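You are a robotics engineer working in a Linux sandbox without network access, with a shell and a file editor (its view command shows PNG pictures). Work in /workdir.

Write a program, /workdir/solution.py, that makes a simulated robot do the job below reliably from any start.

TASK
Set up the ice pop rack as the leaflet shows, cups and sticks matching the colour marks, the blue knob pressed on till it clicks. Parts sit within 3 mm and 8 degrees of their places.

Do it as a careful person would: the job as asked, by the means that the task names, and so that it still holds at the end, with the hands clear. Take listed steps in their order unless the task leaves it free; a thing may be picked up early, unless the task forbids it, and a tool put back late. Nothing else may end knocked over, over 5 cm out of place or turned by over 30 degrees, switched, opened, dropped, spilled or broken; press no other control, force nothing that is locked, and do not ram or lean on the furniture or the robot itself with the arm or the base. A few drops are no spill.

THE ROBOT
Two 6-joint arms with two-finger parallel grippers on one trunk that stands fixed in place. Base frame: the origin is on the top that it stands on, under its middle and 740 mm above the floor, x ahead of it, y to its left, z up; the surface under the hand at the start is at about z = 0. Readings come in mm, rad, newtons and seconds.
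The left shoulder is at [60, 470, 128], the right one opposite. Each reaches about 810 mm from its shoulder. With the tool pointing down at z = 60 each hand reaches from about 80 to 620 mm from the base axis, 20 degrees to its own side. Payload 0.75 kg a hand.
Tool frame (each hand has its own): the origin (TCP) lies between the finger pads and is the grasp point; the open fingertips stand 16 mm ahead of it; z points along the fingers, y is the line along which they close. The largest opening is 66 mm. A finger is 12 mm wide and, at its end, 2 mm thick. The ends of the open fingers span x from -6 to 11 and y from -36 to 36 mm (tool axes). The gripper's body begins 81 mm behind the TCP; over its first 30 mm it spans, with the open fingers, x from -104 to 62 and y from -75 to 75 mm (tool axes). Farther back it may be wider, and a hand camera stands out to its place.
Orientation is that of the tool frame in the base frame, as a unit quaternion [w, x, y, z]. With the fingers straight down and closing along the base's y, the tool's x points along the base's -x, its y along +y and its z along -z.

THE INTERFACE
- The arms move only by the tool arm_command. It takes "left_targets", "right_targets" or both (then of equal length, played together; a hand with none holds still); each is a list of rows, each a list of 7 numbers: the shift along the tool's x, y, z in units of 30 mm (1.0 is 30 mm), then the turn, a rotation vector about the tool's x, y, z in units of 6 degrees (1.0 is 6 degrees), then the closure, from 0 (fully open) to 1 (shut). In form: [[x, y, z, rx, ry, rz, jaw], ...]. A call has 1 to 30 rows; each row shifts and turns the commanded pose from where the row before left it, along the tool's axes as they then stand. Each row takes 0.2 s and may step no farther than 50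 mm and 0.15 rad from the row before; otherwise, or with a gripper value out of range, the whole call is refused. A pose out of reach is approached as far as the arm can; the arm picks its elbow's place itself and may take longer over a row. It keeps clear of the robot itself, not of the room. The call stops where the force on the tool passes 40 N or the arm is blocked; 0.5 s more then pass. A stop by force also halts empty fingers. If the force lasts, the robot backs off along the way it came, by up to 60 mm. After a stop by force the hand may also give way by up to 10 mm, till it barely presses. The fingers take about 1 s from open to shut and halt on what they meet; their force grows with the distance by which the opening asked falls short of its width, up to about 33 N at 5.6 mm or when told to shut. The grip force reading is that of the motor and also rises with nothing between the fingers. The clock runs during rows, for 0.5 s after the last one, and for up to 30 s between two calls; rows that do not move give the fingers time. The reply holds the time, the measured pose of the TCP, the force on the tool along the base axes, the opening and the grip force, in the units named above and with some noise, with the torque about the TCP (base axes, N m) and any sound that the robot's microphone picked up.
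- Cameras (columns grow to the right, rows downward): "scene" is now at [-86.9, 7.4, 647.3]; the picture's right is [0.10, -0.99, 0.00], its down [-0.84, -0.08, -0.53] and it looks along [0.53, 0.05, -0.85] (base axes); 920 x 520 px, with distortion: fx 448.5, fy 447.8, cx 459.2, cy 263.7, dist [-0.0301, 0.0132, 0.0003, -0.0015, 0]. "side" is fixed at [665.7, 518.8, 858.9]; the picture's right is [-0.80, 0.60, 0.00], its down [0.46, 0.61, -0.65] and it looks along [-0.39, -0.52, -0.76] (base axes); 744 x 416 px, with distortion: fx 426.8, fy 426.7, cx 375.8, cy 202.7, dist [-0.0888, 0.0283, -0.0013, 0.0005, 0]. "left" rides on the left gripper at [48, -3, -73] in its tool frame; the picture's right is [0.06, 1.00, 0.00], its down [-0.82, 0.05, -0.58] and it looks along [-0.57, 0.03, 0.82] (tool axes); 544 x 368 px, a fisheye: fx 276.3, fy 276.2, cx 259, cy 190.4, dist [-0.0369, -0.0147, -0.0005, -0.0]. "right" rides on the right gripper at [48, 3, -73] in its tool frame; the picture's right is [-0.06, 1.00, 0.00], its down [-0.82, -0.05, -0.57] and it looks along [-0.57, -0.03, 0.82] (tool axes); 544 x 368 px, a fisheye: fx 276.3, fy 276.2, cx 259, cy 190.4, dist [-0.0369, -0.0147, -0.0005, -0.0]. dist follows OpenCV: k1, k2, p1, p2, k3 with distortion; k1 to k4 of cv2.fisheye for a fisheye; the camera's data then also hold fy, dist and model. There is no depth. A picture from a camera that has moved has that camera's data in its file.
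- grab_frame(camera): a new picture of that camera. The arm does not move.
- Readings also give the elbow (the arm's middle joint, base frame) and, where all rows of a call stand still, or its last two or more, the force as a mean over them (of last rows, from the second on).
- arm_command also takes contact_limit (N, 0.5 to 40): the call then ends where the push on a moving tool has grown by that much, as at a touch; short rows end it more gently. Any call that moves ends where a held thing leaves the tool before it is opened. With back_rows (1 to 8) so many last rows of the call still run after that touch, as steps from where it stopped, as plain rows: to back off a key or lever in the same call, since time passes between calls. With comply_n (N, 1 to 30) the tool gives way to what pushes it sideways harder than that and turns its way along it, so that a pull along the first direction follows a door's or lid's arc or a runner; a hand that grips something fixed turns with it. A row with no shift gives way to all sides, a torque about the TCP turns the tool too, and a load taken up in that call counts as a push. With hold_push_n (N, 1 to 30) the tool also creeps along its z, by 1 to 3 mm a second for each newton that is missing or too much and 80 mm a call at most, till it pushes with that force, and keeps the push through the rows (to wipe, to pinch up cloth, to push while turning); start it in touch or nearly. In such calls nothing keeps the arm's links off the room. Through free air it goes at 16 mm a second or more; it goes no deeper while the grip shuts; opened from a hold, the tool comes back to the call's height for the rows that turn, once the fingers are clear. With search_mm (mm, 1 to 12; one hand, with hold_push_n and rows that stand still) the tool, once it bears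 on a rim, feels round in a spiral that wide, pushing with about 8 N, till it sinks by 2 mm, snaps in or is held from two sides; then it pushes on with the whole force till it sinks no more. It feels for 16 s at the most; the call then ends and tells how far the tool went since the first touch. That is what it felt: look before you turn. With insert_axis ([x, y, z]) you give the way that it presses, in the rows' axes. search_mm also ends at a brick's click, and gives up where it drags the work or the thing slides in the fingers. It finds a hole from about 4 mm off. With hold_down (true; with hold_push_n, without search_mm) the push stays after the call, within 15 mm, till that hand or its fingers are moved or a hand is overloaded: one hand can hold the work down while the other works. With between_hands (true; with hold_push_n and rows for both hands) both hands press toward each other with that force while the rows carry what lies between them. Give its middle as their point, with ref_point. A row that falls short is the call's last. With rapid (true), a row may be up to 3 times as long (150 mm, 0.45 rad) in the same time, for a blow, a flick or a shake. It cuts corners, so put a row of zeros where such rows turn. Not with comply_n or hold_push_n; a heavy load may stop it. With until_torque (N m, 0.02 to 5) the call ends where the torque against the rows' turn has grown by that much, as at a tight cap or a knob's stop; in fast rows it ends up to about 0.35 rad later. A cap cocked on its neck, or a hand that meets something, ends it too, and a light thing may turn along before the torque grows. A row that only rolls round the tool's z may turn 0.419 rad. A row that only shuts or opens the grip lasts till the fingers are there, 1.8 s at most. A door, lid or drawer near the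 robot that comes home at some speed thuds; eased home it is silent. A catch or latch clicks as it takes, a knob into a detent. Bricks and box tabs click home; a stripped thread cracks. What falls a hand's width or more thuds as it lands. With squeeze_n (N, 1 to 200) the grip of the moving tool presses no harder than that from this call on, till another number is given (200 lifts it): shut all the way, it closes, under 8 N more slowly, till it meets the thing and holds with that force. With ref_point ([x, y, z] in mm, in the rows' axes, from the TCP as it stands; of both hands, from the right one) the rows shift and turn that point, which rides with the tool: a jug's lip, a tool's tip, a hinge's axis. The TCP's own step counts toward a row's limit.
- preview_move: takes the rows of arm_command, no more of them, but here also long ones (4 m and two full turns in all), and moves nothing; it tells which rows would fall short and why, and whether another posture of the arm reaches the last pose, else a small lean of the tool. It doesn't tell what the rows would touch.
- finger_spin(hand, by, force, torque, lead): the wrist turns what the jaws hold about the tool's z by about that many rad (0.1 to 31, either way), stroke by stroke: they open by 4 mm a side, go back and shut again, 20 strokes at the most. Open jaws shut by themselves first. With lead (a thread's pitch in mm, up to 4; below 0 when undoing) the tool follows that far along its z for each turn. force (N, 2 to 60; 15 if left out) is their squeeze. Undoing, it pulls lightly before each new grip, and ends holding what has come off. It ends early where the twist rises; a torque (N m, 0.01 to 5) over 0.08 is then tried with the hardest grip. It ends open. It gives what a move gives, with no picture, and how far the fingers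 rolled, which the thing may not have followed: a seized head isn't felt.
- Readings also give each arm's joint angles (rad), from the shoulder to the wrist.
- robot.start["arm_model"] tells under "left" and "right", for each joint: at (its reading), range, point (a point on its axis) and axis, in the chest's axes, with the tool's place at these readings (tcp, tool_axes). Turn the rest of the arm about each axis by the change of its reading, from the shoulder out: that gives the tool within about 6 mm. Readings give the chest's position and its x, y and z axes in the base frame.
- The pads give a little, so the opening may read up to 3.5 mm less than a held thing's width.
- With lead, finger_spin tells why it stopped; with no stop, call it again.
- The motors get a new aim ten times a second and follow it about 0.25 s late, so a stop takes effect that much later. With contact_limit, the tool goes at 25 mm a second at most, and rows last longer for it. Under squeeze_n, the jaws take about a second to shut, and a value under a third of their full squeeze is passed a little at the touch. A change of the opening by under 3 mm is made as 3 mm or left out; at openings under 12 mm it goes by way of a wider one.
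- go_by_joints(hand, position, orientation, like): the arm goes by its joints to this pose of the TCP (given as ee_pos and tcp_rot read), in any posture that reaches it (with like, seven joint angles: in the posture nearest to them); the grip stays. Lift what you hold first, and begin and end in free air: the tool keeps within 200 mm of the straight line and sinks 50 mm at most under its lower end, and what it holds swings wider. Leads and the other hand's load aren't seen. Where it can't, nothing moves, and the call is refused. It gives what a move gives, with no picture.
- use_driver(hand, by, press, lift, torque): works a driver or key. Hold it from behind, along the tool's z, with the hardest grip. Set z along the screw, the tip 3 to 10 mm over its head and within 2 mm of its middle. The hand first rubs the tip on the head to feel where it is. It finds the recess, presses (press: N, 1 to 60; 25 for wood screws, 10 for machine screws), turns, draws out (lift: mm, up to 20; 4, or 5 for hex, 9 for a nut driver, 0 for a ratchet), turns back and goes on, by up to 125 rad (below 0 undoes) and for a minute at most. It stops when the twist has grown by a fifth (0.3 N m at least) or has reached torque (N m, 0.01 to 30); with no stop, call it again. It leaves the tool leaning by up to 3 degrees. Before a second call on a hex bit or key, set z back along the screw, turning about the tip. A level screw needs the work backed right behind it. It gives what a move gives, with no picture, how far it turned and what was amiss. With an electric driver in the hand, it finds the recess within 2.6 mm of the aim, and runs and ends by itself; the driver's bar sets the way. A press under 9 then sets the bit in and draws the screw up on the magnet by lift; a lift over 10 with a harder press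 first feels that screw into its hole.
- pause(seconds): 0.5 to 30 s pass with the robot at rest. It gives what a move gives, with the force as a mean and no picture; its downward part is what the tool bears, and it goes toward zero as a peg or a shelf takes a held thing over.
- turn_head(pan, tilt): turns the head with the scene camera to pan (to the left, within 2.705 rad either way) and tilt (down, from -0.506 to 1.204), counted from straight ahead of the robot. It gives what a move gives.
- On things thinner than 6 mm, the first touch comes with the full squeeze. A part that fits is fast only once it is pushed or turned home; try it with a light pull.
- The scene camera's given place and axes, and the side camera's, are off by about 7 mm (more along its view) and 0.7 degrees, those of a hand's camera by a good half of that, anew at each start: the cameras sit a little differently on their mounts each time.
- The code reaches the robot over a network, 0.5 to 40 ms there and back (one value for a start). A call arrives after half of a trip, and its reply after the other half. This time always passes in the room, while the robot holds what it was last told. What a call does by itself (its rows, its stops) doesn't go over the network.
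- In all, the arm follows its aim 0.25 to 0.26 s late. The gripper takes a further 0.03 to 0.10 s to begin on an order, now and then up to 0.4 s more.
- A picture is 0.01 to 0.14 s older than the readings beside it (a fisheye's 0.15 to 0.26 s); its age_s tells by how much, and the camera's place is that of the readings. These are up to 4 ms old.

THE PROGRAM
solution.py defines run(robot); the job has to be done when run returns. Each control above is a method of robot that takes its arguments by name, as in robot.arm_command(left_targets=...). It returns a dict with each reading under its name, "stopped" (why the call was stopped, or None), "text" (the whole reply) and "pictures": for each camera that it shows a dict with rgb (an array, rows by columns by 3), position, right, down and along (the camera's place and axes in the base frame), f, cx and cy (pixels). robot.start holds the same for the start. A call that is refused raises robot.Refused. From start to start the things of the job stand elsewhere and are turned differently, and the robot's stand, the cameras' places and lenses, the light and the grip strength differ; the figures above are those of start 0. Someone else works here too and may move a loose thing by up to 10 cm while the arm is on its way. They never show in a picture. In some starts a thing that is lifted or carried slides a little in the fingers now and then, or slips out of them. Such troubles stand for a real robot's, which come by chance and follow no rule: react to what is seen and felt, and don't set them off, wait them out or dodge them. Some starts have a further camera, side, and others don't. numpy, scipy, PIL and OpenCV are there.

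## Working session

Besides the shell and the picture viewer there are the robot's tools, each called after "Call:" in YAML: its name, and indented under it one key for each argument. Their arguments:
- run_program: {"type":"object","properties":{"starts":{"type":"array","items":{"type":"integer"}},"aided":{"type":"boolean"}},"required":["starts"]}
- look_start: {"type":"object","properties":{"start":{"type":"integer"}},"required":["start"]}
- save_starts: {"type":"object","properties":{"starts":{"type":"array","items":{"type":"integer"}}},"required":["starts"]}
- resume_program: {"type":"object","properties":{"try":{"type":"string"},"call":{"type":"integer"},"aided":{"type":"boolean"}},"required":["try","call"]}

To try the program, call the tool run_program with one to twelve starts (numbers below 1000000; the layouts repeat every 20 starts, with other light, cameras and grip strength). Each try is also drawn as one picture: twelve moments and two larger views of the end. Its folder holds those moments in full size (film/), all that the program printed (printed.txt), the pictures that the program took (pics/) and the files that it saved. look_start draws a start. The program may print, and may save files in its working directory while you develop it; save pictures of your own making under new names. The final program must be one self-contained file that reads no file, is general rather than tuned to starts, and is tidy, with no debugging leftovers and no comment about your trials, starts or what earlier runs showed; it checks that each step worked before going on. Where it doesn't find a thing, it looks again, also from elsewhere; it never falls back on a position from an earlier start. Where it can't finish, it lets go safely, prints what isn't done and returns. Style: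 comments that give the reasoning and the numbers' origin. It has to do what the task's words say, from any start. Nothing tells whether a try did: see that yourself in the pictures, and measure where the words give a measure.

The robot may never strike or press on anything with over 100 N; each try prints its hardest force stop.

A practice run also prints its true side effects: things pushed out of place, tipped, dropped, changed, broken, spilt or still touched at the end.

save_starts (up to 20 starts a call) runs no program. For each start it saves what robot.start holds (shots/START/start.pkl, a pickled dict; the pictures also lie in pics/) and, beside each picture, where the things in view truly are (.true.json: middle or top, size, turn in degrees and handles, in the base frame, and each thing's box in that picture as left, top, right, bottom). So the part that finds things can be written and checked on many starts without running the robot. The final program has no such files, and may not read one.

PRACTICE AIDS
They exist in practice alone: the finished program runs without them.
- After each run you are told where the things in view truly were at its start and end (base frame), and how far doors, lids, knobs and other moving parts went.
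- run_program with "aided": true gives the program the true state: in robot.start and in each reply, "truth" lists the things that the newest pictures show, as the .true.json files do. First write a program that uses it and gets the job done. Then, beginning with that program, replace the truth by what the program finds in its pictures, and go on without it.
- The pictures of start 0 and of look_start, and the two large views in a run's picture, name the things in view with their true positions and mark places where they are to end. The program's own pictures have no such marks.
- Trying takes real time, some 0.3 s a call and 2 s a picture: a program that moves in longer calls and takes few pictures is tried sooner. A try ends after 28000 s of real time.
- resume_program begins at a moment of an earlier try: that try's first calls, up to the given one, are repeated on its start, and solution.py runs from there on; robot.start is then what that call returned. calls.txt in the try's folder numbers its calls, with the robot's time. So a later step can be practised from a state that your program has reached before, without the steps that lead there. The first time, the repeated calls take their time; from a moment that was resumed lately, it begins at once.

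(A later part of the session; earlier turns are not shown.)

Call:
run_program:
  starts: [0,3,4,5,6,7,13,16]
  aided: true

```text
start 0: the program ran to its end; ended at 698 s after 527 calls; force stops 0; side effects: none; picture: runs/013_start0/film.png
truly, at the start (base frame, mm): red ice pop cup middle [451.0, 313.0, 37.0], turned -137.0 degrees; red ice pop stick middle [272.0, -384.0, 48.0], turned -85.0 degrees; yellow ice pop cup middle [302.0, 429.0, 37.0], turned -114.0 degrees; yellow ice pop stick middle [386.0, -274.0, 48.0], turned -74.0 degrees; green ice pop cup middle [188.0, 78.0, 37.0], turned -176.0 degrees; green ice pop stick middle [264.0, -280.0, 48.0], turned -85.0 degrees; yellow ice pop cup middle [441.0, 155.0, 37.0], turned -13.0 degrees; yellow ice pop stick middle [268.0, -332.0, 48.0], turned -85.0 degrees; green ice pop cup middle [75.0, 130.0, 37.0], turned 174.0 degrees; green ice pop stick middle [415.0, -374.0, 48.0], turned -74.0 degrees; red ice pop cup middle [426.0, -13.0, 37.0], turned 140.0 degrees; red ice pop stick middle [401.0, -324.0, 48.0], turned -74.0 degrees; stick guide middle [174.0, -119.0, 18.0], turned -91.0 degrees; lock knob middle [406.0, -128.0, 13.0], turned -142.0 degrees; stick rest middle [268.0, -332.0, 31.0], turned -85.0 degrees; stick rest middle [401.0, -324.0, 31.0], turned -74.0 degrees
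truly, at the end (base frame, mm): red ice pop cup middle [330.0, 58.0, 49.0], turned 92.0 degrees; red ice pop stick middle [330.0, -157.0, 80.0], turned -90.0 degrees; yellow ice pop cup middle [330.0, 20.0, 49.0], turned 90.0 degrees; yellow ice pop stick middle [329.0, 20.0, 80.0], turned -90.0 degrees; green ice pop cup middle [329.0, -121.0, 49.0], turned 90.0 degrees; green ice pop stick middle [329.0, -18.0, 80.0], turned -90.0 degrees; yellow ice pop cup middle [329.0, -83.0, 49.0], turned -89.0 degrees; yellow ice pop stick middle [330.0, -81.0, 80.0], turned -90.0 degrees; green ice pop cup middle [331.0, -19.0, 49.0], turned -90.0 degrees; green ice pop stick middle [329.0, -119.0, 80.0], turned -90.0 degrees; red ice pop cup middle [329.0, -158.0, 49.0], turned 90.0 degrees; red ice pop stick middle [329.0, 59.0, 80.0], turned -95.0 degrees; stick guide middle [330.0, -50.0, 90.0], turned -90.0 degrees; lock knob middle [330.0, -50.0, 108.0], turned -31.0 degrees; stick rest middle [270.0, -332.0, 31.0], turned -85.0 degrees; stick rest middle [401.0, -324.0, 31.0], turned -74.0 degrees
 657s] seen off by [-3.64  2.03  0.31 -0.06 -0.05 -0.33]
[492 659s] near [ 269.63 -384.09   48.9 ] tilt 0 true off [-3.37 -1.09  0.9 ] 0
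[492 659s] seen off by [-0.42  0.03 -0.19 -0.17 -0.14  0.19]
[493 661s] feel 0.00 0.00 18.92 [-1.9, -2.1, 4.0]
[494 662s] feel 7.00 6.48 18.92 [1.2, -1.7, 6.6]
[495 662s] feel 14.00 14.03 18.92 [0.5, -1.3, 6.7]
[496 663s] at grasp [ 0.53 -0.12 -0.45  0.06  0.03 -0.01]
[497 664s] width 22.90 [ 0.73 -0.21  1.13  0.21  0.21 -0.1 ]
[500 670s] grip [ 0.39 -0.04 -0.8  -0.    0.1   0.05] 0.70 0.70
[500 670s] holder [-0.34  0.5   1.73 -0.09  0.04  0.07] 0.89 [0.39 0.33 0.81]
[503 672s] grip [ 0.14 -0.   -0.66  0.02 -1.47  0.1 ] 0.67 0.67
[503 672s] holder [-0.26  0.23  2.22 -0.02  0.03 -0.03] 0.83 [0.38 0.33 0.81]
[503 672s] error [ 0.79 -1.42  0.17 -1.46 -0.05  0.13]
[507 676s] grip [-0.1  -0.02  0.53 -0.05  1.25 -0.12] 0.68 0.68
[507 676s] holder [-0.13  0.23  1.8  -0.1   0.01  0.01] 0.90 [0.39 0.33 0.86]
[507 676s] error [ 0.87  1.35  0.9  -0.13 -0.08 -0.43]
[510 679s] grip [ 0.1   0.03 -0.49  0.04 -1.1   0.01] 0.63 0.63
[510 679s] holder [-0.37  0.29  1.98 -0.04  0.03 -0.09] 0.81 [0.39 0.33 0.81]
[510 679s] error [ 0.04 -1.1  -0.87 -1.17 -0.02 -0.18]
[510 679s] feel 0.00 0.00 13.94 [-5.8, -6.0, -1.4]
[511 680s] feel 4.00 3.30 13.94 [1.8, 1.0, 5.9]
[512 681s] feel 8.00 7.56 13.94 [0.4, 0.2, 5.5]
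[513 682s] feel 12.00 11.95 13.94 [0.5, 0.4, 3.6]
[514 683s] down [ 0.63 -1.55 48.27] [2.2, 0.6, 5.6]
[514 683s] feel 0.00 0.00 40.31 [2.2, 0.6, 5.6]
[515 684s] feel 12.00 11.95 40.31 [0.4, 1.6, 5.3]
[516 684s] feel 24.00 23.05 40.31 [0.9, 1.4, 5.9]
[517 686s] feel 36.00 35.46 40.31 [1.2, 0.6, 4.9]
[518 686s] down [-2.07  0.93  8.12] [1.2, 0.5, 6.9]
[518 686s] feel 0.00 0.00 8.37 [1.2, 0.5, 6.9]
[519 687s] feel 4.00 3.63 8.37 [2.4, 0.5, 5.8]
[520 688s] feel 8.00 7.84 8.37 [3.2, 0.4, 10.3]
[521 689s] feel 9.00 7.84 8.37 [3.1, 0.7, 12.3]
[522 690s] feel 10.00 7.86 8.37 [3.8, 1.0, 13.5]
[525 693s] holder [ 0.33  0.08  2.98 -0.06 -0.03  0.03] 0.88 [0.44 0.37 1.17]
[525 693s] share 0.88
[525 693s] check the red stick [-0.34  1.5  -1.81] 0.54 2.31 0.81
[527 698s] survey lost []
[527 698s] review the red stick 0.93422014
[527 698s] review the yellow stick 0.98992354
[527 698s] review the green stick 0.99959564
[527 698s] review the red stick 0.99999106
[527 698s] review the yellow stick 0.9996517
[527 698s] review the green stick 0.87522376
[527 698s] review the knob 0.9992302
The rack is set up.
[527 698s] real 1003.94 cpu 69.76 pictures 97

start 3: the program ran to its end; ended at 525 s after 241 calls; force stops 0; side effects: none; picture: runs/013_start3/film.png
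truly, at the start (base frame, mm): red ice pop cup middle [195.0, 329.0, 37.0], turned 173.0 degrees; red ice pop stick middle [253.0, -317.0, 48.0], turned -111.0 degrees; yellow ice pop cup middle [153.0, 166.0, 37.0], turned -55.0 degrees; yellow ice pop stick middle [548.0, -204.0, 48.0], turned -105.0 degrees; green ice pop cup middle [485.0, 44.0, 37.0], turned -133.0 degrees; green ice pop stick middle [290.0, -220.0, 48.0], turned -111.0 degrees; yellow ice pop cup middle [454.0, 241.0, 13.0], turned 36.0 degrees; yellow ice pop stick middle [272.0, -269.0, 48.0], turned -111.0 degrees; green ice pop cup middle [475.0, 361.0, 37.0], turned 72.0 degrees; green ice pop stick middle [521.0, -304.0, 48.0], turned -105.0 degrees; red ice pop cup middle [52.0, 151.0, 37.0], turned -28.0 degrees; red ice pop stick middle [534.0, -254.0, 48.0], turned -105.0 degrees; stick guide middle [274.0, 15.0, 18.0], turned -89.0 degrees; lock knob middle [417.0, -162.0, 13.0], turned -159.0 degrees; stick rest middle [272.0, -269.0, 31.0], turned -111.0 degrees; wooden rest middle [274.0, 15.0, 7.0], turned -89.0 degrees
truly, at the end (base frame, mm): red ice pop cup middle [380.0, 158.0, 49.0], turned 90.0 degrees; red ice pop stick middle [253.0, -317.0, 48.0], turned -111.0 degrees; yellow ice pop cup middle [380.0, 19.0, 49.0], turned -90.0 degrees; yellow ice pop stick middle [548.0, -204.0, 48.0], turned -105.0 degrees; green ice pop cup middle [381.0, -20.0, 49.0], turned -90.0 degrees; green ice pop stick middle [290.0, -220.0, 48.0], turned -111.0 degrees; yellow ice pop cup middle [380.0, 120.0, 49.0], turned 90.0 degrees; yellow ice pop stick middle [272.0, -269.0, 48.0], turned -111.0 degrees; green ice pop cup middle [381.0, 81.0, 49.0], turned -90.0 degrees;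 green ice pop stick middle [521.0, -304.0, 48.0], turned -105.0 degrees; red ice pop cup middle [52.0, 151.0, 37.0], turned -28.0 degrees; red ice pop stick middle [534.0, -254.0, 48.0], turned -105.0 degrees; stick guide middle [274.0, 15.0, 18.0], turned -89.0 degrees; lock knob middle [417.0, -162.0, 13.0], turned -159.0 degrees; cup rest middle [270.0, 355.0, 33.0], turned -90.0 degrees; cup rest middle [385.0, 355.0, 33.0], turned -90.0 degrees
left', 32, -130, 6.2), ('left', 32, -40, 3.7), ('right', 52, 10, 1.3)]
[199 353s] hover lost ['the red cup']
[202 361s] survey lost []
[202 361s] ===== the red cup [ 51.93 152.83  36.59] -108 [('left', 52, -30, 2.6)]
[204 367s] hover [ 49.07 151.94  45.85] tilt 173 true off [-2.93  0.94  8.85] 0
[204 367s] seen off by [  -2.66    6.57  -64.45 -172.11   -0.54    1.19]
[204 367s] ===== the red cup [ 49.07 151.94  45.85] -108 [('left', 32, -130, 6.3), ('left', 32, -40, 3.7), ('right', 52, 10, 1.3)]
[207 387s] hover lost ['the red cup']
[210 395s] survey lost []
[210 395s] ===== the red cup [ 51.93 152.83  36.56] -108 [('left', 52, -30, 2.6)]
[212 402s] hover [ 48.85 151.76  46.71] tilt 173 true off [-3.15  0.76  9.71] 0
[212 402s] seen off by [  -3.      6.91  -63.54 -171.77   -0.39    1.34]
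[212 402s] ===== the red cup [ 48.85 151.76  46.71] -108 [('left', 32, -130, 6.4), ('left', 32, -40, 3.7), ('right', 52, 10, 1.3)]
[215 420s] hover lost ['the red cup']
[218 428s] survey lost []
[218 428s] ===== the red cup [ 51.96 152.84  36.55] -108 [('left', 52, -30, 2.6)]
[220 434s] hover [ 49.18 151.93  46.37] tilt 173 true off [-2.82  0.93  9.37] 0
[220 434s] seen off by [  -1.89    6.52  -63.9  -172.07   -0.22   -0.55]
[220 434s] ===== the red cup [ 49.18 151.93  46.37] -108 [('left', 32, -130, 6.1), ('left', 32, -40, 3.7), ('right', 52, 10, 1.3)]
[223 452s] hover lost ['the red cup']
[226 460s] survey lost []
[226 460s] ===== the red cup [ 52.01 152.79  36.5 ] -108 [('left', 52, -30, 2.6)]
[228 466s] hover [ 48.63 152.28  46.41] tilt 172 true off [-3.37  1.28  9.41] 0
[228 466s] seen off by [  -2.41    7.72  -63.73 -171.29   -0.14    0.79]
[228 466s] ===== the red cup [ 48.63 152.28  46.41] -108 [('left', 32, -130, 6.3), ('left', 32, -40, 3.7), ('right', 52, 10, 1.3)]
[231 482s] hover lost ['the red cup']
[234 491s] survey lost []
[234 491s] ===== the red cup [ 51.91 152.78  36.62] -108 [('left', 52, -30, 2.6)]
[236 497s] hover [ 48.66 152.07  46.58] tilt 173 true off [-3.34  1.07  9.58] 0
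[236 497s] seen off by [  -2.61    7.36  -63.71 -171.55   -0.4     0.98]
[236 497s] ===== the red cup [ 48.66 152.07  46.58] -108 [('left', 32, -130, 6.3), ('left', 32, -40, 3.7), ('right', 52, 10, 1.3)]
[239 517s] hover lost ['the red cup']
Not finished: the cup won't stay in its place. Not in place: the red cup, the red stick, the yellow stick, the green stick, the red stick, the yellow stick, the green stick, the guide, the knob.
[241 525s] real 701.42 cpu 138.40 pictures 52

start 4: the program ran to its end; ended at 711 s after 533 calls; force stops 0; side effects: none; picture: runs/013_start4/film.png
truly, at the start (base frame, mm): red ice pop cup middle [438.0, 83.0, 37.0], turned -40.0 degrees; red ice pop stick middle [209.0, -369.0, 48.0], turned -76.0 degrees; yellow ice pop cup middle [225.0, 492.0, 37.0], turned -168.0 degrees; yellow ice pop stick middle [323.0, -219.0, 48.0], turned -91.0 degrees; green ice pop cup middle [101.0, 53.0, 37.0], turned -172.0 degrees; green ice pop stick middle [184.0, -268.0, 48.0], turned -76.0 degrees; yellow ice pop cup middle [410.0, 169.0, 37.0], turned -167.0 degrees; yellow ice pop stick middle [197.0, -319.0, 48.0], turned -76.0 degrees; green ice pop cup middle [59.0, 176.0, 37.0], turned 38.0 degrees; green ice pop stick middle [322.0, -323.0, 48.0], turned -91.0 degrees; red ice pop cup middle [264.0, 177.0, 37.0], turned -54.0 degrees; red ice pop stick middle [322.0, -271.0, 48.0], turned -91.0 degrees; stick guide middle [191.0, -13.0, 18.0], turned -90.0 degrees; lock knob middle [415.0, -46.0, 13.0], turned -124.0 degrees; stick rest middle [322.0, -271.0, 31.0], turned -91.0 degrees; wooden rest middle [191.0, -13.0, 7.0], turned -90.0 degrees
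truly, at the end (base frame, mm): red ice pop cup middle [331.0, -108.0, 49.0], turned -90.0 degrees; red ice pop stick middle [331.0, -107.0, 80.0], turned -90.0 degrees; yellow ice pop cup middle [331.0, 70.0, 49.0], turned 90.0 degrees; yellow ice pop stick middle [331.0, 70.0, 80.0], turned -90.0 degrees; green ice pop cup middle [331.0, -71.0, 49.0], turned -90.0 degrees; green ice pop stick middle [332.0, 34.0, 80.0], turned -90.0 degrees; yellow ice pop cup middle [331.0, -33.0, 49.0], turned 90.0 degrees; yellow ice pop stick middle [331.0, -32.0, 80.0], turned -90.0 degrees; green ice pop cup middle [331.0, 32.0, 49.0], turned 90.0 degrees; green ice pop stick middle [331.0, -69.0, 80.0], turned -90.0 degrees; red ice pop cup middle [330.0, 108.0, 49.0], turned -90.0 degrees; red ice pop stick middle [332.0, 109.0, 80.0], turned -89.0 degrees; stick guide middle [331.0, 1.0, 90.0], turned -90.0 degrees; lock knob middle [330.0, 0.0, 108.0], turned 169.0 degrees; stick rest middle [196.0, -319.0, 31.0], turned -76.0 degrees; cup rest middle [220.0, 305.0, 33.0], turned -90.0 degrees
8.92] tilt 0 true off [-0.33 -0.38  0.92] 0
[500 675s] seen off by [-1.52  1.09  0.88  0.19  0.1   0.02]
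[502 678s] near [ 208.7  -369.25   49.12] tilt 0 true off [-0.3  -0.25  1.12] 0
[502 678s] seen off by [-0.01 -0.26  0.21  0.19  0.06 -0.03]
[503 679s] feel 0.00 0.00 20.67 [-0.1, -1.9, 5.4]
[504 680s] feel 7.00 6.92 20.67 [1.1, -1.5, 7.3]
[505 681s] feel 14.00 13.94 20.67 [-0.1, -2.4, 6.7]
[506 682s] at grasp [-1.   -0.07  0.2  -0.14  0.09 -0.18]
[507 683s] width 22.90 [ 0.16 -0.21  0.99  0.05 -0.1   0.37]
[510 688s] grip [-0.95 -0.05 -0.14  0.02 -0.61 -0.32] 0.67 0.67
[510 688s] holder [ 1.3   0.79  1.46 -0.02 -0.02 -0.06] 0.91 [0.39 0.33 0.84]
[513 690s] grip [-0.1  -0.03  0.37 -0.11  0.82  0.08] 0.70 0.71
[513 690s] holder [ 1.18  0.32  1.49 -0.03 -0.01 -0.14] 0.92 [0.4  0.34 0.91]
[513 690s] error [-0.61  0.54  0.91  1.03 -0.37  0.24]
[515 692s] grip [ 0.27  0.03 -0.78  0.14 -1.33  0.04] 0.71 0.72
[515 692s] holder [ 0.89  0.41  1.48 -0.06  0.   -0.15] 0.87 [0.39 0.34 0.84]
[515 692s] error [ 0.11 -1.16 -0.32 -0.25 -0.11  0.07]
[517 693s] grip [-0.13 -0.01  0.48 -0.05  1.03 -0.02] 0.71 0.71
[517 693s] holder [ 1.    0.48  1.42 -0.07  0.02  0.03] 0.90 [0.4  0.34 0.92]
[517 693s] error [ 0.88  1.11  0.16  0.68 -0.22  0.21]
[517 693s] feel 0.00 0.00 12.82 [10.5, 13.0, 3.0]
[518 694s] feel 4.00 1.92 12.82 [10.1, 13.0, 4.0]
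[519 695s] feel 8.00 6.44 12.82 [9.9, 14.0, 3.7]
[520 696s] feel 12.00 9.82 12.82 [9.6, 12.6, 2.6]
[521 697s] down [ 0.26 -1.15 45.78] [2.0, 3.6, 5.9]
[521 697s] feel 0.00 0.00 37.80 [2.0, 3.6, 5.9]
[522 698s] feel 12.00 10.80 37.80 [0.8, 1.3, 6.4]
[523 699s] feel 24.00 23.00 37.80 [1.4, 2.2, 5.1]
[524 700s] feel 36.00 35.13 37.80 [1.6, 2.6, 6.1]
[525 701s] down [-0.8  -0.48  8.07] [0.9, 2.2, 5.5]
[525 701s] feel 0.00 0.00 8.11 [0.9, 2.2, 5.5]
[526 702s] feel 4.00 3.08 8.11 [2.3, 1.7, 5.9]
[527 703s] feel 8.00 7.58 8.11 [1.3, 1.8, 5.6]
[528 704s] down [-0.2  -1.48 -0.43] [1.9, 0.8, 9.8]
[531 707s] holder [ 1.19  0.3   2.34 -0.01 -0.02  0.08] 0.89 [0.45 0.39 1.23]
[531 707s] share 0.91
[531 707s] check the red stick [ 0.5   1.45 -2.07] 0.43 2.54 0.47
[533 711s] survey lost []
[533 711s] review the red stick 0.9844555
[533 711s] review the yellow stick 0.9989335
[533 711s] review the green stick 0.8948728
[533 711s] review the red stick 0.99990433
[533 711s] review the yellow stick 0.98794913
[533 711s] review the green stick 0.961532
[533 711s] review the knob 0.9994494
The rack is set up.
[533 711s] real 967.48 cpu 73.63 pictures 99

start 5: the program ran to its end; ended at 774 s after 561 calls; force stops 0; side effects: none; picture: runs/013_start5/film.png
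truly, at the start (base frame, mm): red ice pop cup middle [128.0, 89.0, 37.0], turned 120.0 degrees; red ice pop stick middle [289.0, -338.0, 48.0], turned -79.0 degrees; yellow ice pop cup middle [486.0, 125.0, 37.0], turned 2.0 degrees; yellow ice pop stick middle [416.0, -301.0, 48.0], turned -78.0 degrees; green ice pop cup middle [311.0, 434.0, 37.0], turned -157.0 degrees; green ice pop stick middle [269.0, -236.0, 48.0], turned -79.0 degrees; yellow ice pop cup middle [586.0, 212.0, 37.0], turned -157.0 degrees; yellow ice pop stick middle [279.0, -287.0, 48.0], turned -79.0 degrees; green ice pop cup middle [184.0, 251.0, 41.0], turned -107.0 degrees; green ice pop stick middle [438.0, -403.0, 48.0], turned -78.0 degrees; red ice pop cup middle [157.0, -101.0, 37.0], turned -166.0 degrees; red ice pop stick middle [427.0, -352.0, 48.0], turned -78.0 degrees; stick guide middle [242.0, -28.0, 18.0], turned -83.0 degrees; lock knob middle [465.0, -139.0, 13.0], turned 104.0 degrees; stick rest middle [279.0, -287.0, 31.0], turned -79.0 degrees; stick rest middle [427.0, -352.0, 31.0], turned -78.0 degrees
truly, at the end (base frame, mm): red ice pop cup middle [380.0, 57.0, 49.0], turned -90.0 degrees; red ice pop stick middle [381.0, 58.0, 80.0], turned -84.0 degrees; yellow ice pop cup middle [379.0, -82.0, 49.0], turned -90.0 degrees; yellow ice pop stick middle [381.0, -81.0, 80.0], turned -91.0 degrees; green ice pop cup middle [380.0, -18.0, 49.0], turned 90.0 degrees; green ice pop stick middle [380.0, -18.0, 80.0], turned -91.0 degrees; yellow ice pop cup middle [380.0, 20.0, 49.0], turned 90.0 degrees; yellow ice pop stick middle [380.0, 20.0, 80.0], turned -93.0 degrees; green ice pop cup middle [380.0, -120.0, 49.0], turned -90.0 degrees; green ice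 pop stick middle [381.0, -119.0, 80.0], turned -90.0 degrees; red ice pop cup middle [379.0, -158.0, 49.0], turned -90.0 degrees; red ice pop stick middle [381.0, -158.0, 80.0], turned -90.0 degrees; stick guide middle [381.0, -50.0, 90.0], turned -90.0 degrees; lock knob middle [380.0, -50.0, 108.0], turned -7.0 degrees; stick rest middle [276.0, -288.0, 31.0], turned -79.0 degrees; stick rest middle [427.0, -352.0, 31.0], turned -78.0 degrees
, 0.3)]
[524 732s] hover [ 417.54 -351.81   51.19] tilt 0 true off [-9.46  0.19  3.19] 0
[524 732s] seen off by [ 0.4   0.33  0.49 -0.05  0.06 -0.43]
[526 734s] near [ 417.48 -351.79   50.74] tilt 0 true off [-9.52  0.21  2.74] 0
[526 734s] seen off by [-0.05 -0.09 -0.45  0.08 -0.13 -1.42]
[527 736s] feel 0.00 0.00 19.23 [0.0, -0.6, 4.4]
[528 737s] feel 7.00 6.86 19.23 [3.2, -1.3, 6.0]
[529 738s] feel 14.00 14.46 19.23 [3.4, -0.2, 6.8]
[530 739s] at grasp [-0.16  0.78 -0.01 -0.17  0.18  0.1 ]
[531 740s] width 22.90 [ 0.37  0.    0.96 -0.15  0.02  0.09]
[534 745s] grip [ 0.23 -0.06 -0.19 -0.24  0.87 -0.85] 0.70 0.70
[534 745s] holder [ 0.76 -0.43  2.23 -0.1  -0.01 -0.05] 0.88 [0.4  0.33 0.92]
[536 747s] grip [ 0.43  0.1  -1.13  0.16 -1.72  0.06] 0.71 0.71
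[536 747s] holder [ 0.65 -0.25  2.04 -0.12 -0.03 -0.2 ] 0.82 [0.39 0.33 0.81]
[536 747s] error [ 0.4  -1.06 -0.59 -1.44 -0.04 -0.16]
[541 751s] grip [-0.29 -0.07  0.89 -0.19  1.63  0.04] 0.68 0.69
[541 751s] holder [ 0.5  -0.45  2.59 -0.05 -0.01 -0.04] 0.89 [0.39 0.33 0.87]
[541 751s] error [ 0.11  2.03  0.27  0.07 -0.62  0.61]
[546 756s] grip [ 0.07 -0.04 -0.15 -0.08 -0.49 -0.1 ] 0.68 0.69
[546 756s] holder [ 0.66 -0.4   2.09 -0.11  0.    0.01] 0.90 [0.39 0.33 0.83]
[546 756s] error [-0.89 -0.06 -0.9  -0.57 -0.36 -0.  ]
[546 756s] feel 0.00 0.00 14.01 [-7.8, -7.0, -2.4]
[547 758s] feel 4.00 5.83 14.01 [4.1, 2.6, 6.6]
[548 758s] feel 8.00 8.65 14.01 [4.0, 2.1, 5.9]
[549 759s] feel 12.00 12.72 14.01 [2.8, 1.6, 5.3]
[550 760s] down [ 0.47  0.49 47.89] [2.9, 1.5, 6.7]
[550 760s] feel 0.00 0.00 39.90 [2.9, 1.5, 6.7]
[551 761s] feel 12.00 11.77 39.90 [2.8, 2.2, 5.7]
[552 762s] feel 24.00 23.57 39.90 [3.0, 2.7, 7.3]
[553 763s] feel 36.00 35.66 39.90 [2.4, 1.2, 6.7]
[554 764s] down [ 0.02 -0.94  7.57] [2.3, 1.6, 6.9]
[554 764s] feel 0.00 0.00 7.62 [2.3, 1.6, 6.9]
[555 765s] feel 4.00 3.89 7.62 [2.4, 3.0, 5.4]
[556 766s] down [-0.51 -0.75  0.05] [3.6, 1.9, 10.0]
[559 769s] holder [ 0.22 -0.67  3.45 -0.04 -0.    0.02] 0.83 [0.45 0.41 1.23]
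[559 769s] share 0.90
[559 769s] check the red stick [ 0.52  0.97 -1.02] 0.51 1.41 0.30
[561 774s] survey lost []
[561 774s] review the red stick 0.98663986
[561 774s] review the yellow stick 0.9013982
[561 774s] review the green stick 0.8936204
[561 774s] review the red stick 0.9487988
[561 774s] review the yellow stick 0.97997546
[561 774s] review the green stick 0.92318857
[561 774s] review the knob 0.99945056
The rack is set up.
[561 774s] real 1051.25 cpu 83.22 pictures 103

start 6: the program ran to its end; ended at 825 s after 664 calls; force stops 0; side effects: none; picture: runs/013_start6/film.png
truly, at the start (base frame, mm): red ice pop cup middle [526.0, 404.0, 37.0], turned 178.0 degrees; red ice pop stick middle [232.0, -337.0, 48.0], turned -114.0 degrees; yellow ice pop cup middle [145.0, 314.0, 37.0], turned -122.0 degrees; yellow ice pop stick middle [465.0, -266.0, 48.0], turned -107.0 degrees; green ice pop cup middle [463.0, -133.0, 37.0], turned 7.0 degrees; green ice pop stick middle [275.0, -243.0, 48.0], turned -114.0 degrees; yellow ice pop cup middle [72.0, 136.0, 37.0], turned -35.0 degrees; yellow ice pop stick middle [253.0, -290.0, 48.0], turned -114.0 degrees; green ice pop cup middle [464.0, 3.0, 37.0], turned 144.0 degrees; green ice pop stick middle [434.0, -366.0, 48.0], turned -107.0 degrees; red ice pop cup middle [204.0, 394.0, 37.0], turned -113.0 degrees; red ice pop stick middle [449.0, -316.0, 48.0], turned -107.0 degrees; stick guide middle [243.0, -5.0, 18.0], turned -81.0 degrees; lock knob middle [565.0, -378.0, 13.0], turned 30.0 degrees; stick rest middle [253.0, -290.0, 31.0], turned -114.0 degrees; cup rest middle [385.0, 255.0, 33.0], turned -90.0 degrees
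truly, at the end (base frame, mm): red ice pop cup middle [381.0, 57.0, 49.0], turned 90.0 degrees; red ice pop stick middle [380.0, -157.0, 80.0], turned -90.0 degrees; yellow ice pop cup middle [379.0, 21.0, 49.0], turned 90.0 degrees; yellow ice pop stick middle [381.0, 20.0, 80.0], turned -88.0 degrees; green ice pop cup middle [380.0, -121.0, 49.0], turned 90.0 degrees; green ice pop stick middle [381.0, -18.0, 80.0], turned -91.0 degrees; yellow ice pop cup middle [380.0, -82.0, 49.0], turned -91.0 degrees; yellow ice pop stick middle [382.0, -81.0, 80.0], turned -91.0 degrees; green ice pop cup middle [380.0, -19.0, 49.0], turned 90.0 degrees; green ice pop stick middle [381.0, -119.0, 80.0], turned -90.0 degrees; red ice pop cup middle [380.0, -157.0, 49.0], turned -90.0 degrees; red ice pop stick middle [381.0, 58.0, 80.0], turned -90.0 degrees; stick guide middle [381.0, -49.0, 90.0], turned -90.0 degrees; lock knob middle [380.0, -50.0, 108.0], turned 75.0 degrees; stick rest middle [253.0, -288.0, 31.0], turned -115.0 degrees; cup rest middle [270.0, 255.0, 33.0], turned -90.0 degrees
1s] seen off by [-1.84 -0.98  0.37  0.15  0.12 -0.09]
[626 783s] near [ 232.52 -337.92   47.1 ] tilt 0 true off [ 0.52 -1.92 -0.9 ] 0
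[626 783s] seen off by [-0.22  0.39 -0.26 -0.14 -0.12  0.29]
[626 783s] feel 0.00 0.00 20.77 [1.3, -1.3, 7.1]
[627 784s] feel 7.00 7.45 20.77 [0.8, -0.4, 7.5]
[628 785s] feel 14.00 14.17 20.77 [1.2, -0.8, 6.4]
[629 786s] at grasp [ 1.68  0.15 -0.12  0.22 -0.11  0.04]
[630 787s] width 22.90 [ 1.83 -1.03  0.6  -0.05 -0.26 -0.62]
[633 792s] grip [-0.56 -0.18 -1.24  0.1   0.15  0.07] 0.54 0.55
[633 792s] holder [ 0.85 -0.18  1.43 -0.08  0.02 -0.12] 0.88 [0.39 0.32 0.78]
[639 798s] grip [ 0.04 -0.01  0.   -0.1  -0.05 -0.07] 0.57 0.57
[639 798s] holder [ 0.49  0.1   1.4  -0.02  0.03 -0.22] 0.87 [0.4  0.33 0.87]
[639 798s] error [-0.05  1.69 -0.37  0.06 -0.11 -0.1 ]
[642 800s] grip [ 0.13  0.05 -0.48  0.23 -1.12  0.13] 0.56 0.56
[642 800s] holder [ 0.59 -0.01  1.24 -0.11  0.03 -0.14] 0.84 [0.39 0.32 0.78]
[642 800s] error [-0.18 -1.28  0.13 -1.15  0.12 -0.1 ]
[647 805s] grip [-0.08 -0.03  0.3  -0.05  0.77  0.08] 0.54 0.56
[647 805s] holder [ 0.27  0.1   1.22 -0.08  0.05 -0.14] 0.85 [0.39 0.33 0.87]
[647 805s] error [ 0.51  1.56  0.09 -0.34 -0.1   0.2 ]
[647 805s] feel 0.00 0.00 13.09 [13.1, 10.7, 2.6]
[648 806s] feel 4.00 3.75 13.09 [0.9, -0.1, 4.6]
[649 807s] feel 8.00 7.47 13.09 [2.0, 1.6, 6.1]
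[650 808s] feel 12.00 11.34 13.09 [2.9, 1.6, 7.0]
[651 809s] down [-1.97 -1.95 48.01] [2.9, 1.5, 6.9]
[651 809s] feel 0.00 0.00 40.08 [2.9, 1.5, 6.9]
[652 810s] feel 12.00 11.47 40.08 [1.4, 1.4, 6.8]
[653 811s] feel 24.00 22.87 40.08 [1.9, 1.7, 5.8]
[654 812s] feel 36.00 35.24 40.08 [3.3, 1.8, 5.3]
[655 813s] feel 40.85 39.41 40.08 [2.9, 2.5, 6.7]
[656 814s] down [-0.9  -1.18  7.21] [2.5, 1.9, 6.8]
[656 814s] feel 0.00 0.00 7.29 [2.5, 1.9, 6.8]
[657 815s] feel 4.00 3.59 7.29 [0.4, -0.7, 3.3]
[658 816s] feel 7.71 6.61 7.29 [2.5, 2.3, 5.9]
[659 816s] down [-1.02 -1.35 -0.6 ] [3.3, 3.5, 10.9]
[662 820s] holder [ 0.98  0.05  2.22 -0.01 -0.02  0.  ] 0.86 [0.45 0.38 1.19]
[662 820s] share 0.84
[662 820s] check the red stick [-0.18  0.87 -2.17] 0.52 2.28 0.33
[664 825s] survey lost []
[664 825s] review the red stick 0.985283
[664 825s] review the yellow stick 0.947816
[664 825s] review the green stick 0.88376737
[664 825s] review the red stick 0.99987125
[664 825s] review the yellow stick 0.99584776
[664 825s] review the green stick 0.99730295
[664 825s] review the knob 0.9991811
The rack is set up.
[664 825s] real 1171.14 cpu 79.80 pictures 123

start 7: the program ran to its end; ended at 613 s after 470 calls; force stops 0; side effects: none; picture: runs/013_start7/film.png
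truly, at the start (base frame, mm): red ice pop cup middle [268.0, 421.0, 37.0], turned 27.0 degrees; red ice pop stick middle [248.0, -483.0, 48.0], turned -103.0 degrees; yellow ice pop cup middle [129.0, 157.0, 37.0], turned -132.0 degrees; yellow ice pop stick middle [429.0, -284.0, 48.0], turned -102.0 degrees; green ice pop cup middle [447.0, -51.0, 37.0], turned 151.0 degrees; green ice pop stick middle [271.0, -382.0, 48.0], turned -103.0 degrees; yellow ice pop cup middle [486.0, 200.0, 37.0], turned 19.0 degrees; yellow ice pop stick middle [259.0, -433.0, 48.0], turned -103.0 degrees; green ice pop cup middle [341.0, 364.0, 37.0], turned 23.0 degrees; green ice pop stick middle [408.0, -386.0, 48.0], turned -102.0 degrees; red ice pop cup middle [430.0, -183.0, 37.0], turned 134.0 degrees; red ice pop stick middle [418.0, -335.0, 48.0], turned -102.0 degrees; stick guide middle [195.0, -58.0, 18.0], turned -77.0 degrees; lock knob middle [70.0, -216.0, 13.0], turned 18.0 degrees; cup rest middle [335.0, 205.0, 33.0], turned -90.0 degrees; cup rest middle [220.0, 205.0, 33.0], turned -90.0 degrees
truly, at the end (base frame, mm): red ice pop cup middle [331.0, 7.0, 49.0], turned -90.0 degrees; red ice pop stick middle [329.0, -209.0, 80.0], turned -90.0 degrees; yellow ice pop cup middle [331.0, -133.0, 49.0], turned -90.0 degrees; yellow ice pop stick middle [330.0, -31.0, 80.0], turned -90.0 degrees; green ice pop cup middle [330.0, -170.0, 49.0], turned 90.0 degrees; green ice pop stick middle [329.0, -69.0, 80.0], turned -90.0 degrees; yellow ice pop cup middle [330.0, -30.0, 49.0], turned -89.0 degrees; yellow ice pop stick middle [330.0, -134.0, 80.0], turned -91.0 degrees; green ice pop cup middle [331.0, -69.0, 49.0], turned 90.0 degrees; green ice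 pop stick middle [329.0, -172.0, 80.0], turned -90.0 degrees; red ice pop cup middle [331.0, -208.0, 49.0], turned -90.0 degrees; red ice pop stick middle [330.0, 7.0, 80.0], turned -90.0 degrees; stick guide middle [330.0, -101.0, 90.0], turned -90.0 degrees; lock knob middle [330.0, -100.0, 108.0], turned -28.0 degrees; stick rest middle [260.0, -432.0, 31.0], turned -102.0 degrees; stick rest middle [418.0, -335.0, 31.0], turned -102.0 degrees
off [-10.74  -3.63   0.73] 0
[433 572s] seen off by [-0.06 -1.1  -0.32  0.17 -0.02  0.05]
[435 574s] near [ 237.51 -486.72   48.59] tilt 0 true off [-10.49  -3.72   0.59] 0
[435 574s] seen off by [-0.35 -0.08 -0.14  0.15 -0.12 -0.1 ]
[435 574s] feel 0.00 0.00 22.18 [-0.4, -1.7, 7.2]
[436 575s] feel 7.00 6.48 22.18 [-1.2, -1.3, 6.8]
[437 576s] feel 14.00 13.73 22.18 [-1.3, -2.0, 5.8]
[438 577s] feel 21.00 20.85 22.18 [-0.6, -0.4, 7.1]
[439 578s] at grasp [ 0.2   0.04 -0.01  0.25 -0.03 -0.06]
[440 579s] width 22.90 [ 0.29 -0.34  0.3   0.24 -0.01 -0.13]
[443 585s] grip [-0.21 -0.09 -0.97  0.04 -1.06  0.37] 0.59 0.58
[443 585s] holder [-0.37 -1.78  2.06 -0.08  0.03 -0.12] 0.86 [0.38 0.32 0.73]
[446 587s] grip [-0.    0.01  0.27 -0.08  0.73 -0.12] 0.58 0.58
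[446 587s] holder [-0.73 -1.33  1.98 -0.03  0.07 -0.26] 0.91 [0.39 0.33 0.86]
[446 587s] error [-0.19  1.4   1.38  0.84 -0.42 -0.29]
[450 591s] grip [ 0.13 -0.03 -0.4   0.04 -0.92 -0.03] 0.67 0.67
[450 591s] holder [-0.87 -1.43  2.36 -0.04  0.02 -0.1 ] 0.82 [0.39 0.33 0.82]
[450 591s] error [-0.24 -0.71 -0.72 -0.24 -0.08 -0.36]
[455 596s] grip [-0.21 -0.02  0.5  -0.07  0.87  0.09] 0.63 0.64
[455 596s] holder [-0.77 -1.25  2.52 -0.01  0.01 -0.  ] 0.87 [0.39 0.33 0.85]
[455 596s] error [ 0.69  0.01  0.62  0.9  -0.25 -0.1 ]
[455 596s] feel 0.00 0.00 12.40 [2.9, 1.9, -5.3]
[456 597s] feel 4.00 3.97 12.40 [10.3, 9.9, 3.6]
[457 598s] feel 8.00 8.34 12.40 [11.0, 9.5, 2.0]
[458 598s] down [-0.67 -1.16 47.76] [10.2, 10.1, 3.3]
[458 598s] feel 0.00 0.00 39.78 [10.2, 10.1, 3.3]
[459 600s] feel 12.00 12.50 39.78 [1.3, -0.4, 5.6]
[460 600s] feel 24.00 23.87 39.78 [0.8, 1.5, 6.1]
[461 601s] feel 36.00 36.68 39.78 [1.1, 1.6, 6.0]
[462 602s] down [ 0.1  -0.78  8.19] [-0.3, 1.3, 5.8]
[462 602s] feel 0.00 0.00 8.21 [-0.3, 1.3, 5.8]
[463 603s] feel 4.00 5.08 8.21 [-2.5, -1.5, 3.7]
[464 604s] feel 7.13 7.56 8.21 [0.5, 1.2, 5.9]
[465 605s] down [-0.32 -0.35 -0.45] [-0.7, 1.7, 6.1]
[468 608s] holder [-0.73 -1.76  2.84 -0.06 -0.01 -0.  ] 0.88 [0.45 0.4  1.31]
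[468 608s] share 0.76
[468 608s] check the red stick [ 0.21  0.31 -1.64] 0.65 1.55 0.58
[470 613s] survey lost []
[470 613s] review the red stick 0.9998164
[470 613s] review the yellow stick 0.99646306
[470 613s] review the green stick 0.9464303
[470 613s] review the red stick 0.9832542
[470 613s] review the yellow stick 0.94835186
[470 613s] review the green stick 0.9926753
[470 613s] review the knob 0.9994404
The rack is set up.
[470 613s] real 861.25 cpu 60.01 pictures 90

start 13: the program ran to its end; ended at 741 s after 558 calls; force stops 0; side effects: none; picture: runs/013_start13/film.png
truly, at the start (base frame, mm): red ice pop cup middle [460.0, -166.0, 37.0], turned 76.0 degrees; red ice pop stick middle [246.0, -496.0, 48.0], turned -113.0 degrees; yellow ice pop cup middle [287.0, 185.0, 41.0], turned -95.0 degrees; yellow ice pop stick middle [468.0, -432.0, 48.0], turned -94.0 degrees; green ice pop cup middle [132.0, 87.0, 37.0], turned -82.0 degrees; green ice pop stick middle [287.0, -401.0, 48.0], turned -113.0 degrees; yellow ice pop cup middle [137.0, 250.0, 37.0], turned 120.0 degrees; yellow ice pop stick middle [266.0, -448.0, 48.0], turned -113.0 degrees; green ice pop cup middle [81.0, -69.0, 37.0], turned 99.0 degrees; green ice pop stick middle [460.0, -536.0, 48.0], turned -94.0 degrees; red ice pop cup middle [482.0, 27.0, 37.0], turned -142.0 degrees; red ice pop stick middle [464.0, -484.0, 48.0], turned -94.0 degrees; stick guide middle [278.0, -169.0, 18.0], turned -93.0 degrees; lock knob middle [196.0, -227.0, 13.0], turned -176.0 degrees; stick rest middle [266.0, -448.0, 31.0], turned -113.0 degrees; stick rest middle [464.0, -484.0, 31.0], turned -94.0 degrees
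truly, at the end (base frame, mm): red ice pop cup middle [381.0, -259.0, 49.0], turned 90.0 degrees; red ice pop stick middle [380.0, -259.0, 80.0], turned -90.0 degrees; yellow ice pop cup middle [381.0, -183.0, 49.0], turned -90.0 degrees; yellow ice pop stick middle [380.0, -81.0, 80.0], turned -91.0 degrees; green ice pop cup middle [380.0, -118.0, 49.0], turned -90.0 degrees; green ice pop stick middle [381.0, -119.0, 80.0], turned -90.0 degrees; yellow ice pop cup middle [381.0, -80.0, 49.0], turned -90.0 degrees; yellow ice pop stick middle [381.0, -182.0, 80.0], turned -90.0 degrees; green ice pop cup middle [380.0, -221.0, 49.0], turned 90.0 degrees; green ice pop stick middle [381.0, -221.0, 80.0], turned 90.0 degrees; red ice pop cup middle [380.0, -42.0, 49.0], turned -90.0 degrees; red ice pop stick middle [381.0, -43.0, 80.0], turned -92.0 degrees; stick guide middle [380.0, -151.0, 90.0], turned -90.0 degrees; lock knob middle [380.0, -150.0, 108.0], turned 160.0 degrees; stick rest middle [268.0, -449.0, 31.0], turned -114.0 degrees; stick rest middle [465.0, -485.0, 31.0], turned -94.0 degrees
4, 10, 0.4)]
[523 701s] hover [ 249.38 -494.84   48.7 ] tilt 0 true off [2.38 1.16 0.7 ] 0
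[523 701s] seen off by [-0.97 -1.03  0.45  0.24 -0.01 -0.34]
[525 704s] near [ 249.54 -495.08   49.05] tilt 0 true off [2.54 0.92 1.05] 0
[525 704s] seen off by [-0.33  0.19  0.34 -0.04 -0.13 -0.01]
[525 704s] feel 0.00 0.00 19.13 [-0.2, -2.4, 7.3]
[526 705s] feel 7.00 7.20 19.13 [-0.4, -1.9, 7.2]
[527 706s] feel 14.00 13.73 19.13 [-0.4, -0.8, 6.4]
[528 707s] feel 19.40 18.15 19.13 [-0.6, -1.8, 8.3]
[529 708s] at grasp [-1.92  0.06  0.79 -0.11 -0.12  0.01]
[530 708s] width 22.80 [-2.02 -1.26  0.99 -0.12 -0.12  0.01]
[533 714s] grip [-0.2  -0.07 -0.74  0.09 -0.64 -0.14] 0.71 0.71
[533 714s] holder [ 1.05 -1.15  2.29 -0.06  0.01 -0.07] 0.87 [0.38 0.37 0.86]
[536 717s] grip [ 0.02  0.01 -0.23  0.02 -0.41 -0.03] 0.68 0.68
[536 717s] holder [ 1.   -1.14  2.7  -0.08  0.02 -0.14] 0.89 [0.38 0.33 0.78]
[536 717s] error [-0.42 -0.57 -1.1  -0.29  0.13 -0.27]
[539 719s] grip [-0.03 -0.01  0.48 -0.    1.08  0.14] 0.71 0.71
[539 719s] holder [ 1.21 -1.12  3.23 -0.06  0.01 -0.07] 0.90 [0.39 0.33 0.81]
[539 719s] error [-0.39  1.25  1.54  0.97 -0.3   0.7 ]
[544 724s] grip [ 0.01  0.01 -0.33  0.   -0.75 -0.11] 0.69 0.69
[544 724s] holder [ 1.12 -1.35  2.92 -0.06 -0.01  0.05] 0.88 [0.38 0.33 0.74]
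[544 724s] error [ 0.39 -1.26 -0.36  0.07  0.11 -0.22]
[544 724s] feel 0.00 0.00 13.43 [-12.5, -6.0, -4.8]
[545 726s] feel 4.00 6.04 13.43 [-0.2, 0.5, 4.0]
[546 726s] feel 8.00 8.75 13.43 [0.2, 0.4, 6.5]
[547 727s] down [ 1.19 -0.37 47.64] [3.7, 2.6, 6.0]
[547 727s] feel 0.00 0.00 39.65 [3.7, 2.6, 6.0]
[548 728s] feel 12.00 12.30 39.65 [2.1, 2.3, 5.9]
[549 729s] feel 24.00 24.43 39.65 [2.1, 1.9, 6.5]
[550 730s] feel 36.00 37.14 39.65 [1.9, 2.4, 6.6]
[551 731s] down [0.81 0.12 7.5 ] [2.2, 2.3, 6.4]
[551 731s] feel 0.00 0.00 7.52 [2.2, 2.3, 6.4]
[552 732s] feel 4.00 5.48 7.52 [2.3, 1.2, 6.1]
[553 733s] down [ 1.09  0.34 -0.11] [1.0, -0.9, 7.1]
[556 737s] holder [ 0.49 -1.42  3.45 -0.06  0.03 -0.05] 0.87 [0.44 0.37 1.24]
[556 737s] share 0.86
[556 737s] check the red stick [-0.31  0.19 -1.89] 0.86 1.72 0.18
[558 741s] survey lost []
[558 741s] review the red stick 0.9996072
[558 741s] review the yellow stick 0.9895687
[558 741s] review the green stick 0.99936134
[558 741s] review the red stick 0.9967465
[558 741s] review the yellow stick 0.9965635
[558 741s] review the green stick 0.9897215
[558 741s] review the knob 0.9990125
The rack is set up.
[558 741s] real 1042.23 cpu 72.37 pictures 104

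start 16: the program ran to its end; ended at 594 s after 383 calls; force stops 0; side effects: none; picture: runs/013_start16/film.png
truly, at the start (base frame, mm): red ice pop cup middle [483.0, 229.0, 37.0], turned -80.0 degrees; red ice pop stick middle [227.0, -319.0, 48.0], turned -91.0 degrees; yellow ice pop cup middle [165.0, 257.0, 37.0], turned 28.0 degrees; yellow ice pop stick middle [540.0, -176.0, 48.0], turned -87.0 degrees; green ice pop cup middle [465.0, -77.0, 37.0], turned -169.0 degrees; green ice pop stick middle [229.0, -215.0, 48.0], turned -91.0 degrees; yellow ice pop cup middle [489.0, 330.0, 37.0], turned -2.0 degrees; yellow ice pop stick middle [228.0, -267.0, 48.0], turned -91.0 degrees; green ice pop cup middle [469.0, 481.0, 37.0], turned 113.0 degrees; green ice pop stick middle [546.0, -280.0, 48.0], turned -87.0 degrees; red ice pop cup middle [154.0, 161.0, 37.0], turned -116.0 degrees; red ice pop stick middle [543.0, -228.0, 48.0], turned -87.0 degrees; stick guide middle [255.0, 50.0, 18.0], turned -90.0 degrees; lock knob middle [320.0, -32.0, 13.0], turned 8.0 degrees; cup rest middle [270.0, 355.0, 33.0], turned -90.0 degrees; cup rest middle [385.0, 355.0, 33.0], turned -90.0 degrees
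truly, at the end (base frame, mm): red ice pop cup middle [381.0, 159.0, 49.0], turned -90.0 degrees; red ice pop stick middle [227.0, -319.0, 48.0], turned -91.0 degrees; yellow ice pop cup middle [381.0, 19.0, 49.0], turned 90.0 degrees; yellow ice pop stick middle [539.0, -177.0, 48.0], turned -87.0 degrees; green ice pop cup middle [381.0, -19.0, 49.0], turned -90.0 degrees; green ice pop stick middle [229.0, -215.0, 48.0], turned -91.0 degrees; yellow ice pop cup middle [381.0, 120.0, 49.0], turned -90.0 degrees; yellow ice pop stick middle [228.0, -267.0, 48.0], turned -91.0 degrees; green ice pop cup middle [380.0, 82.0, 49.0], turned 90.0 degrees; green ice pop stick middle [545.0, -280.0, 48.0], turned -87.0 degrees; red ice pop cup middle [379.0, -58.0, 49.0], turned -90.0 degrees; red ice pop stick middle [379.0, -19.0, 80.0], turned -90.0 degrees; stick guide middle [379.0, 51.0, 90.0], turned -90.0 degrees; lock knob middle [380.0, 50.0, 108.0], turned -39.0 degrees; cup rest middle [270.0, 355.0, 33.0], turned -90.0 degrees; cup rest middle [385.0, 355.0, 33.0], turned -90.0 degrees
01 -0.18] 0.88 [0.37 0.17 0.75]
[328 451s] error [-1.16 -0.41  1.18 -0.93  0.16  0.53]
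[328 451s] feel 0.00 0.00 11.96 [4.9, 7.2, 7.9]
[329 453s] feel 4.00 8.52 11.96 [-14.0, -19.0, -7.9]
[330 454s] feel 7.44 8.58 11.96 [4.0, 5.4, 7.1]
[331 455s] down [ 0.77 -1.53 48.19] [5.8, 6.6, 8.0]
[331 455s] feel 0.00 0.00 40.20 [5.8, 6.6, 8.0]
[332 456s] feel 12.00 11.72 40.20 [18.2, 23.6, 5.1]
[333 456s] feel 24.00 20.92 40.20 [17.3, 22.4, 6.2]
[334 458s] feel 36.00 33.12 40.20 [15.7, 22.6, 5.3]
[335 458s] down [-0.73 -0.07  5.88] [4.4, 6.4, 6.8]
[335 458s] feel 0.00 0.00 6.03 [4.4, 6.4, 6.8]
[336 459s] feel 4.00 3.50 6.03 [4.1, 5.1, 6.0]
[337 460s] down [ 0.55 -1.16  0.28] [4.5, 5.9, 9.2]
[339 464s] ===== the red stick [383.   -18.55  81.03] 108 [('left', 24, 20, 0.6)]
[342 473s] hover lost ['the red stick']
[344 478s] survey lost []
[344 478s] ===== the red stick [382.37 -19.12  79.73] 108 [('left', 24, 20, 0.7)]
[346 484s] hover lost ['the red stick']
[348 489s] survey lost []
[348 489s] ===== the red stick [382.3  -19.11  79.72] 108 [('left', 24, 20, 0.7)]
[350 496s] hover lost ['the red stick']
[352 501s] survey lost []
[352 501s] ===== the red stick [382.36 -19.11  79.73] 108 [('left', 24, 20, 0.7)]
[354 508s] hover lost ['the red stick']
[356 513s] survey lost []
[356 513s] ===== the red stick [382.35 -19.11  79.73] 108 [('left', 24, 20, 0.7)]
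[358 520s] hover lost ['the red stick']
[360 524s] survey lost []
[360 524s] ===== the red stick [382.38 -19.12  79.73] 108 [('left', 24, 20, 0.7)]
[362 532s] hover lost ['the red stick']
[364 536s] survey lost []
[364 536s] ===== the red stick [382.4  -19.11  79.73] 108 [('left', 24, 20, 0.7)]
[366 543s] hover lost ['the red stick']
[368 547s] survey lost []
[368 547s] ===== the red stick [382.36 -19.11  79.73] 108 [('left', 24, 20, 0.7)]
[370 554s] hover lost ['the red stick']
[372 559s] survey lost []
[372 559s] ===== the red stick [382.41 -19.11  79.74] 108 [('left', 24, 20, 0.7)]
[374 566s] hover lost ['the red stick']
[376 571s] survey lost []
[376 571s] ===== the red stick [382.36 -19.12  79.73] 108 [('left', 24, 20, 0.7)]
[378 578s] hover lost ['the red stick']
[380 582s] survey lost []
[380 582s] ===== the red stick [382.36 -19.12  79.73] 108 [('left', 24, 20, 0.7)]
[382 589s] hover lost ['the red stick']
Not finished: the stick won't stay in its place. Not in place: the red stick, the yellow stick, the green stick, the red stick, the yellow stick, the green stick.
[383 594s] real 806.94 cpu 80.16 pictures 79
```

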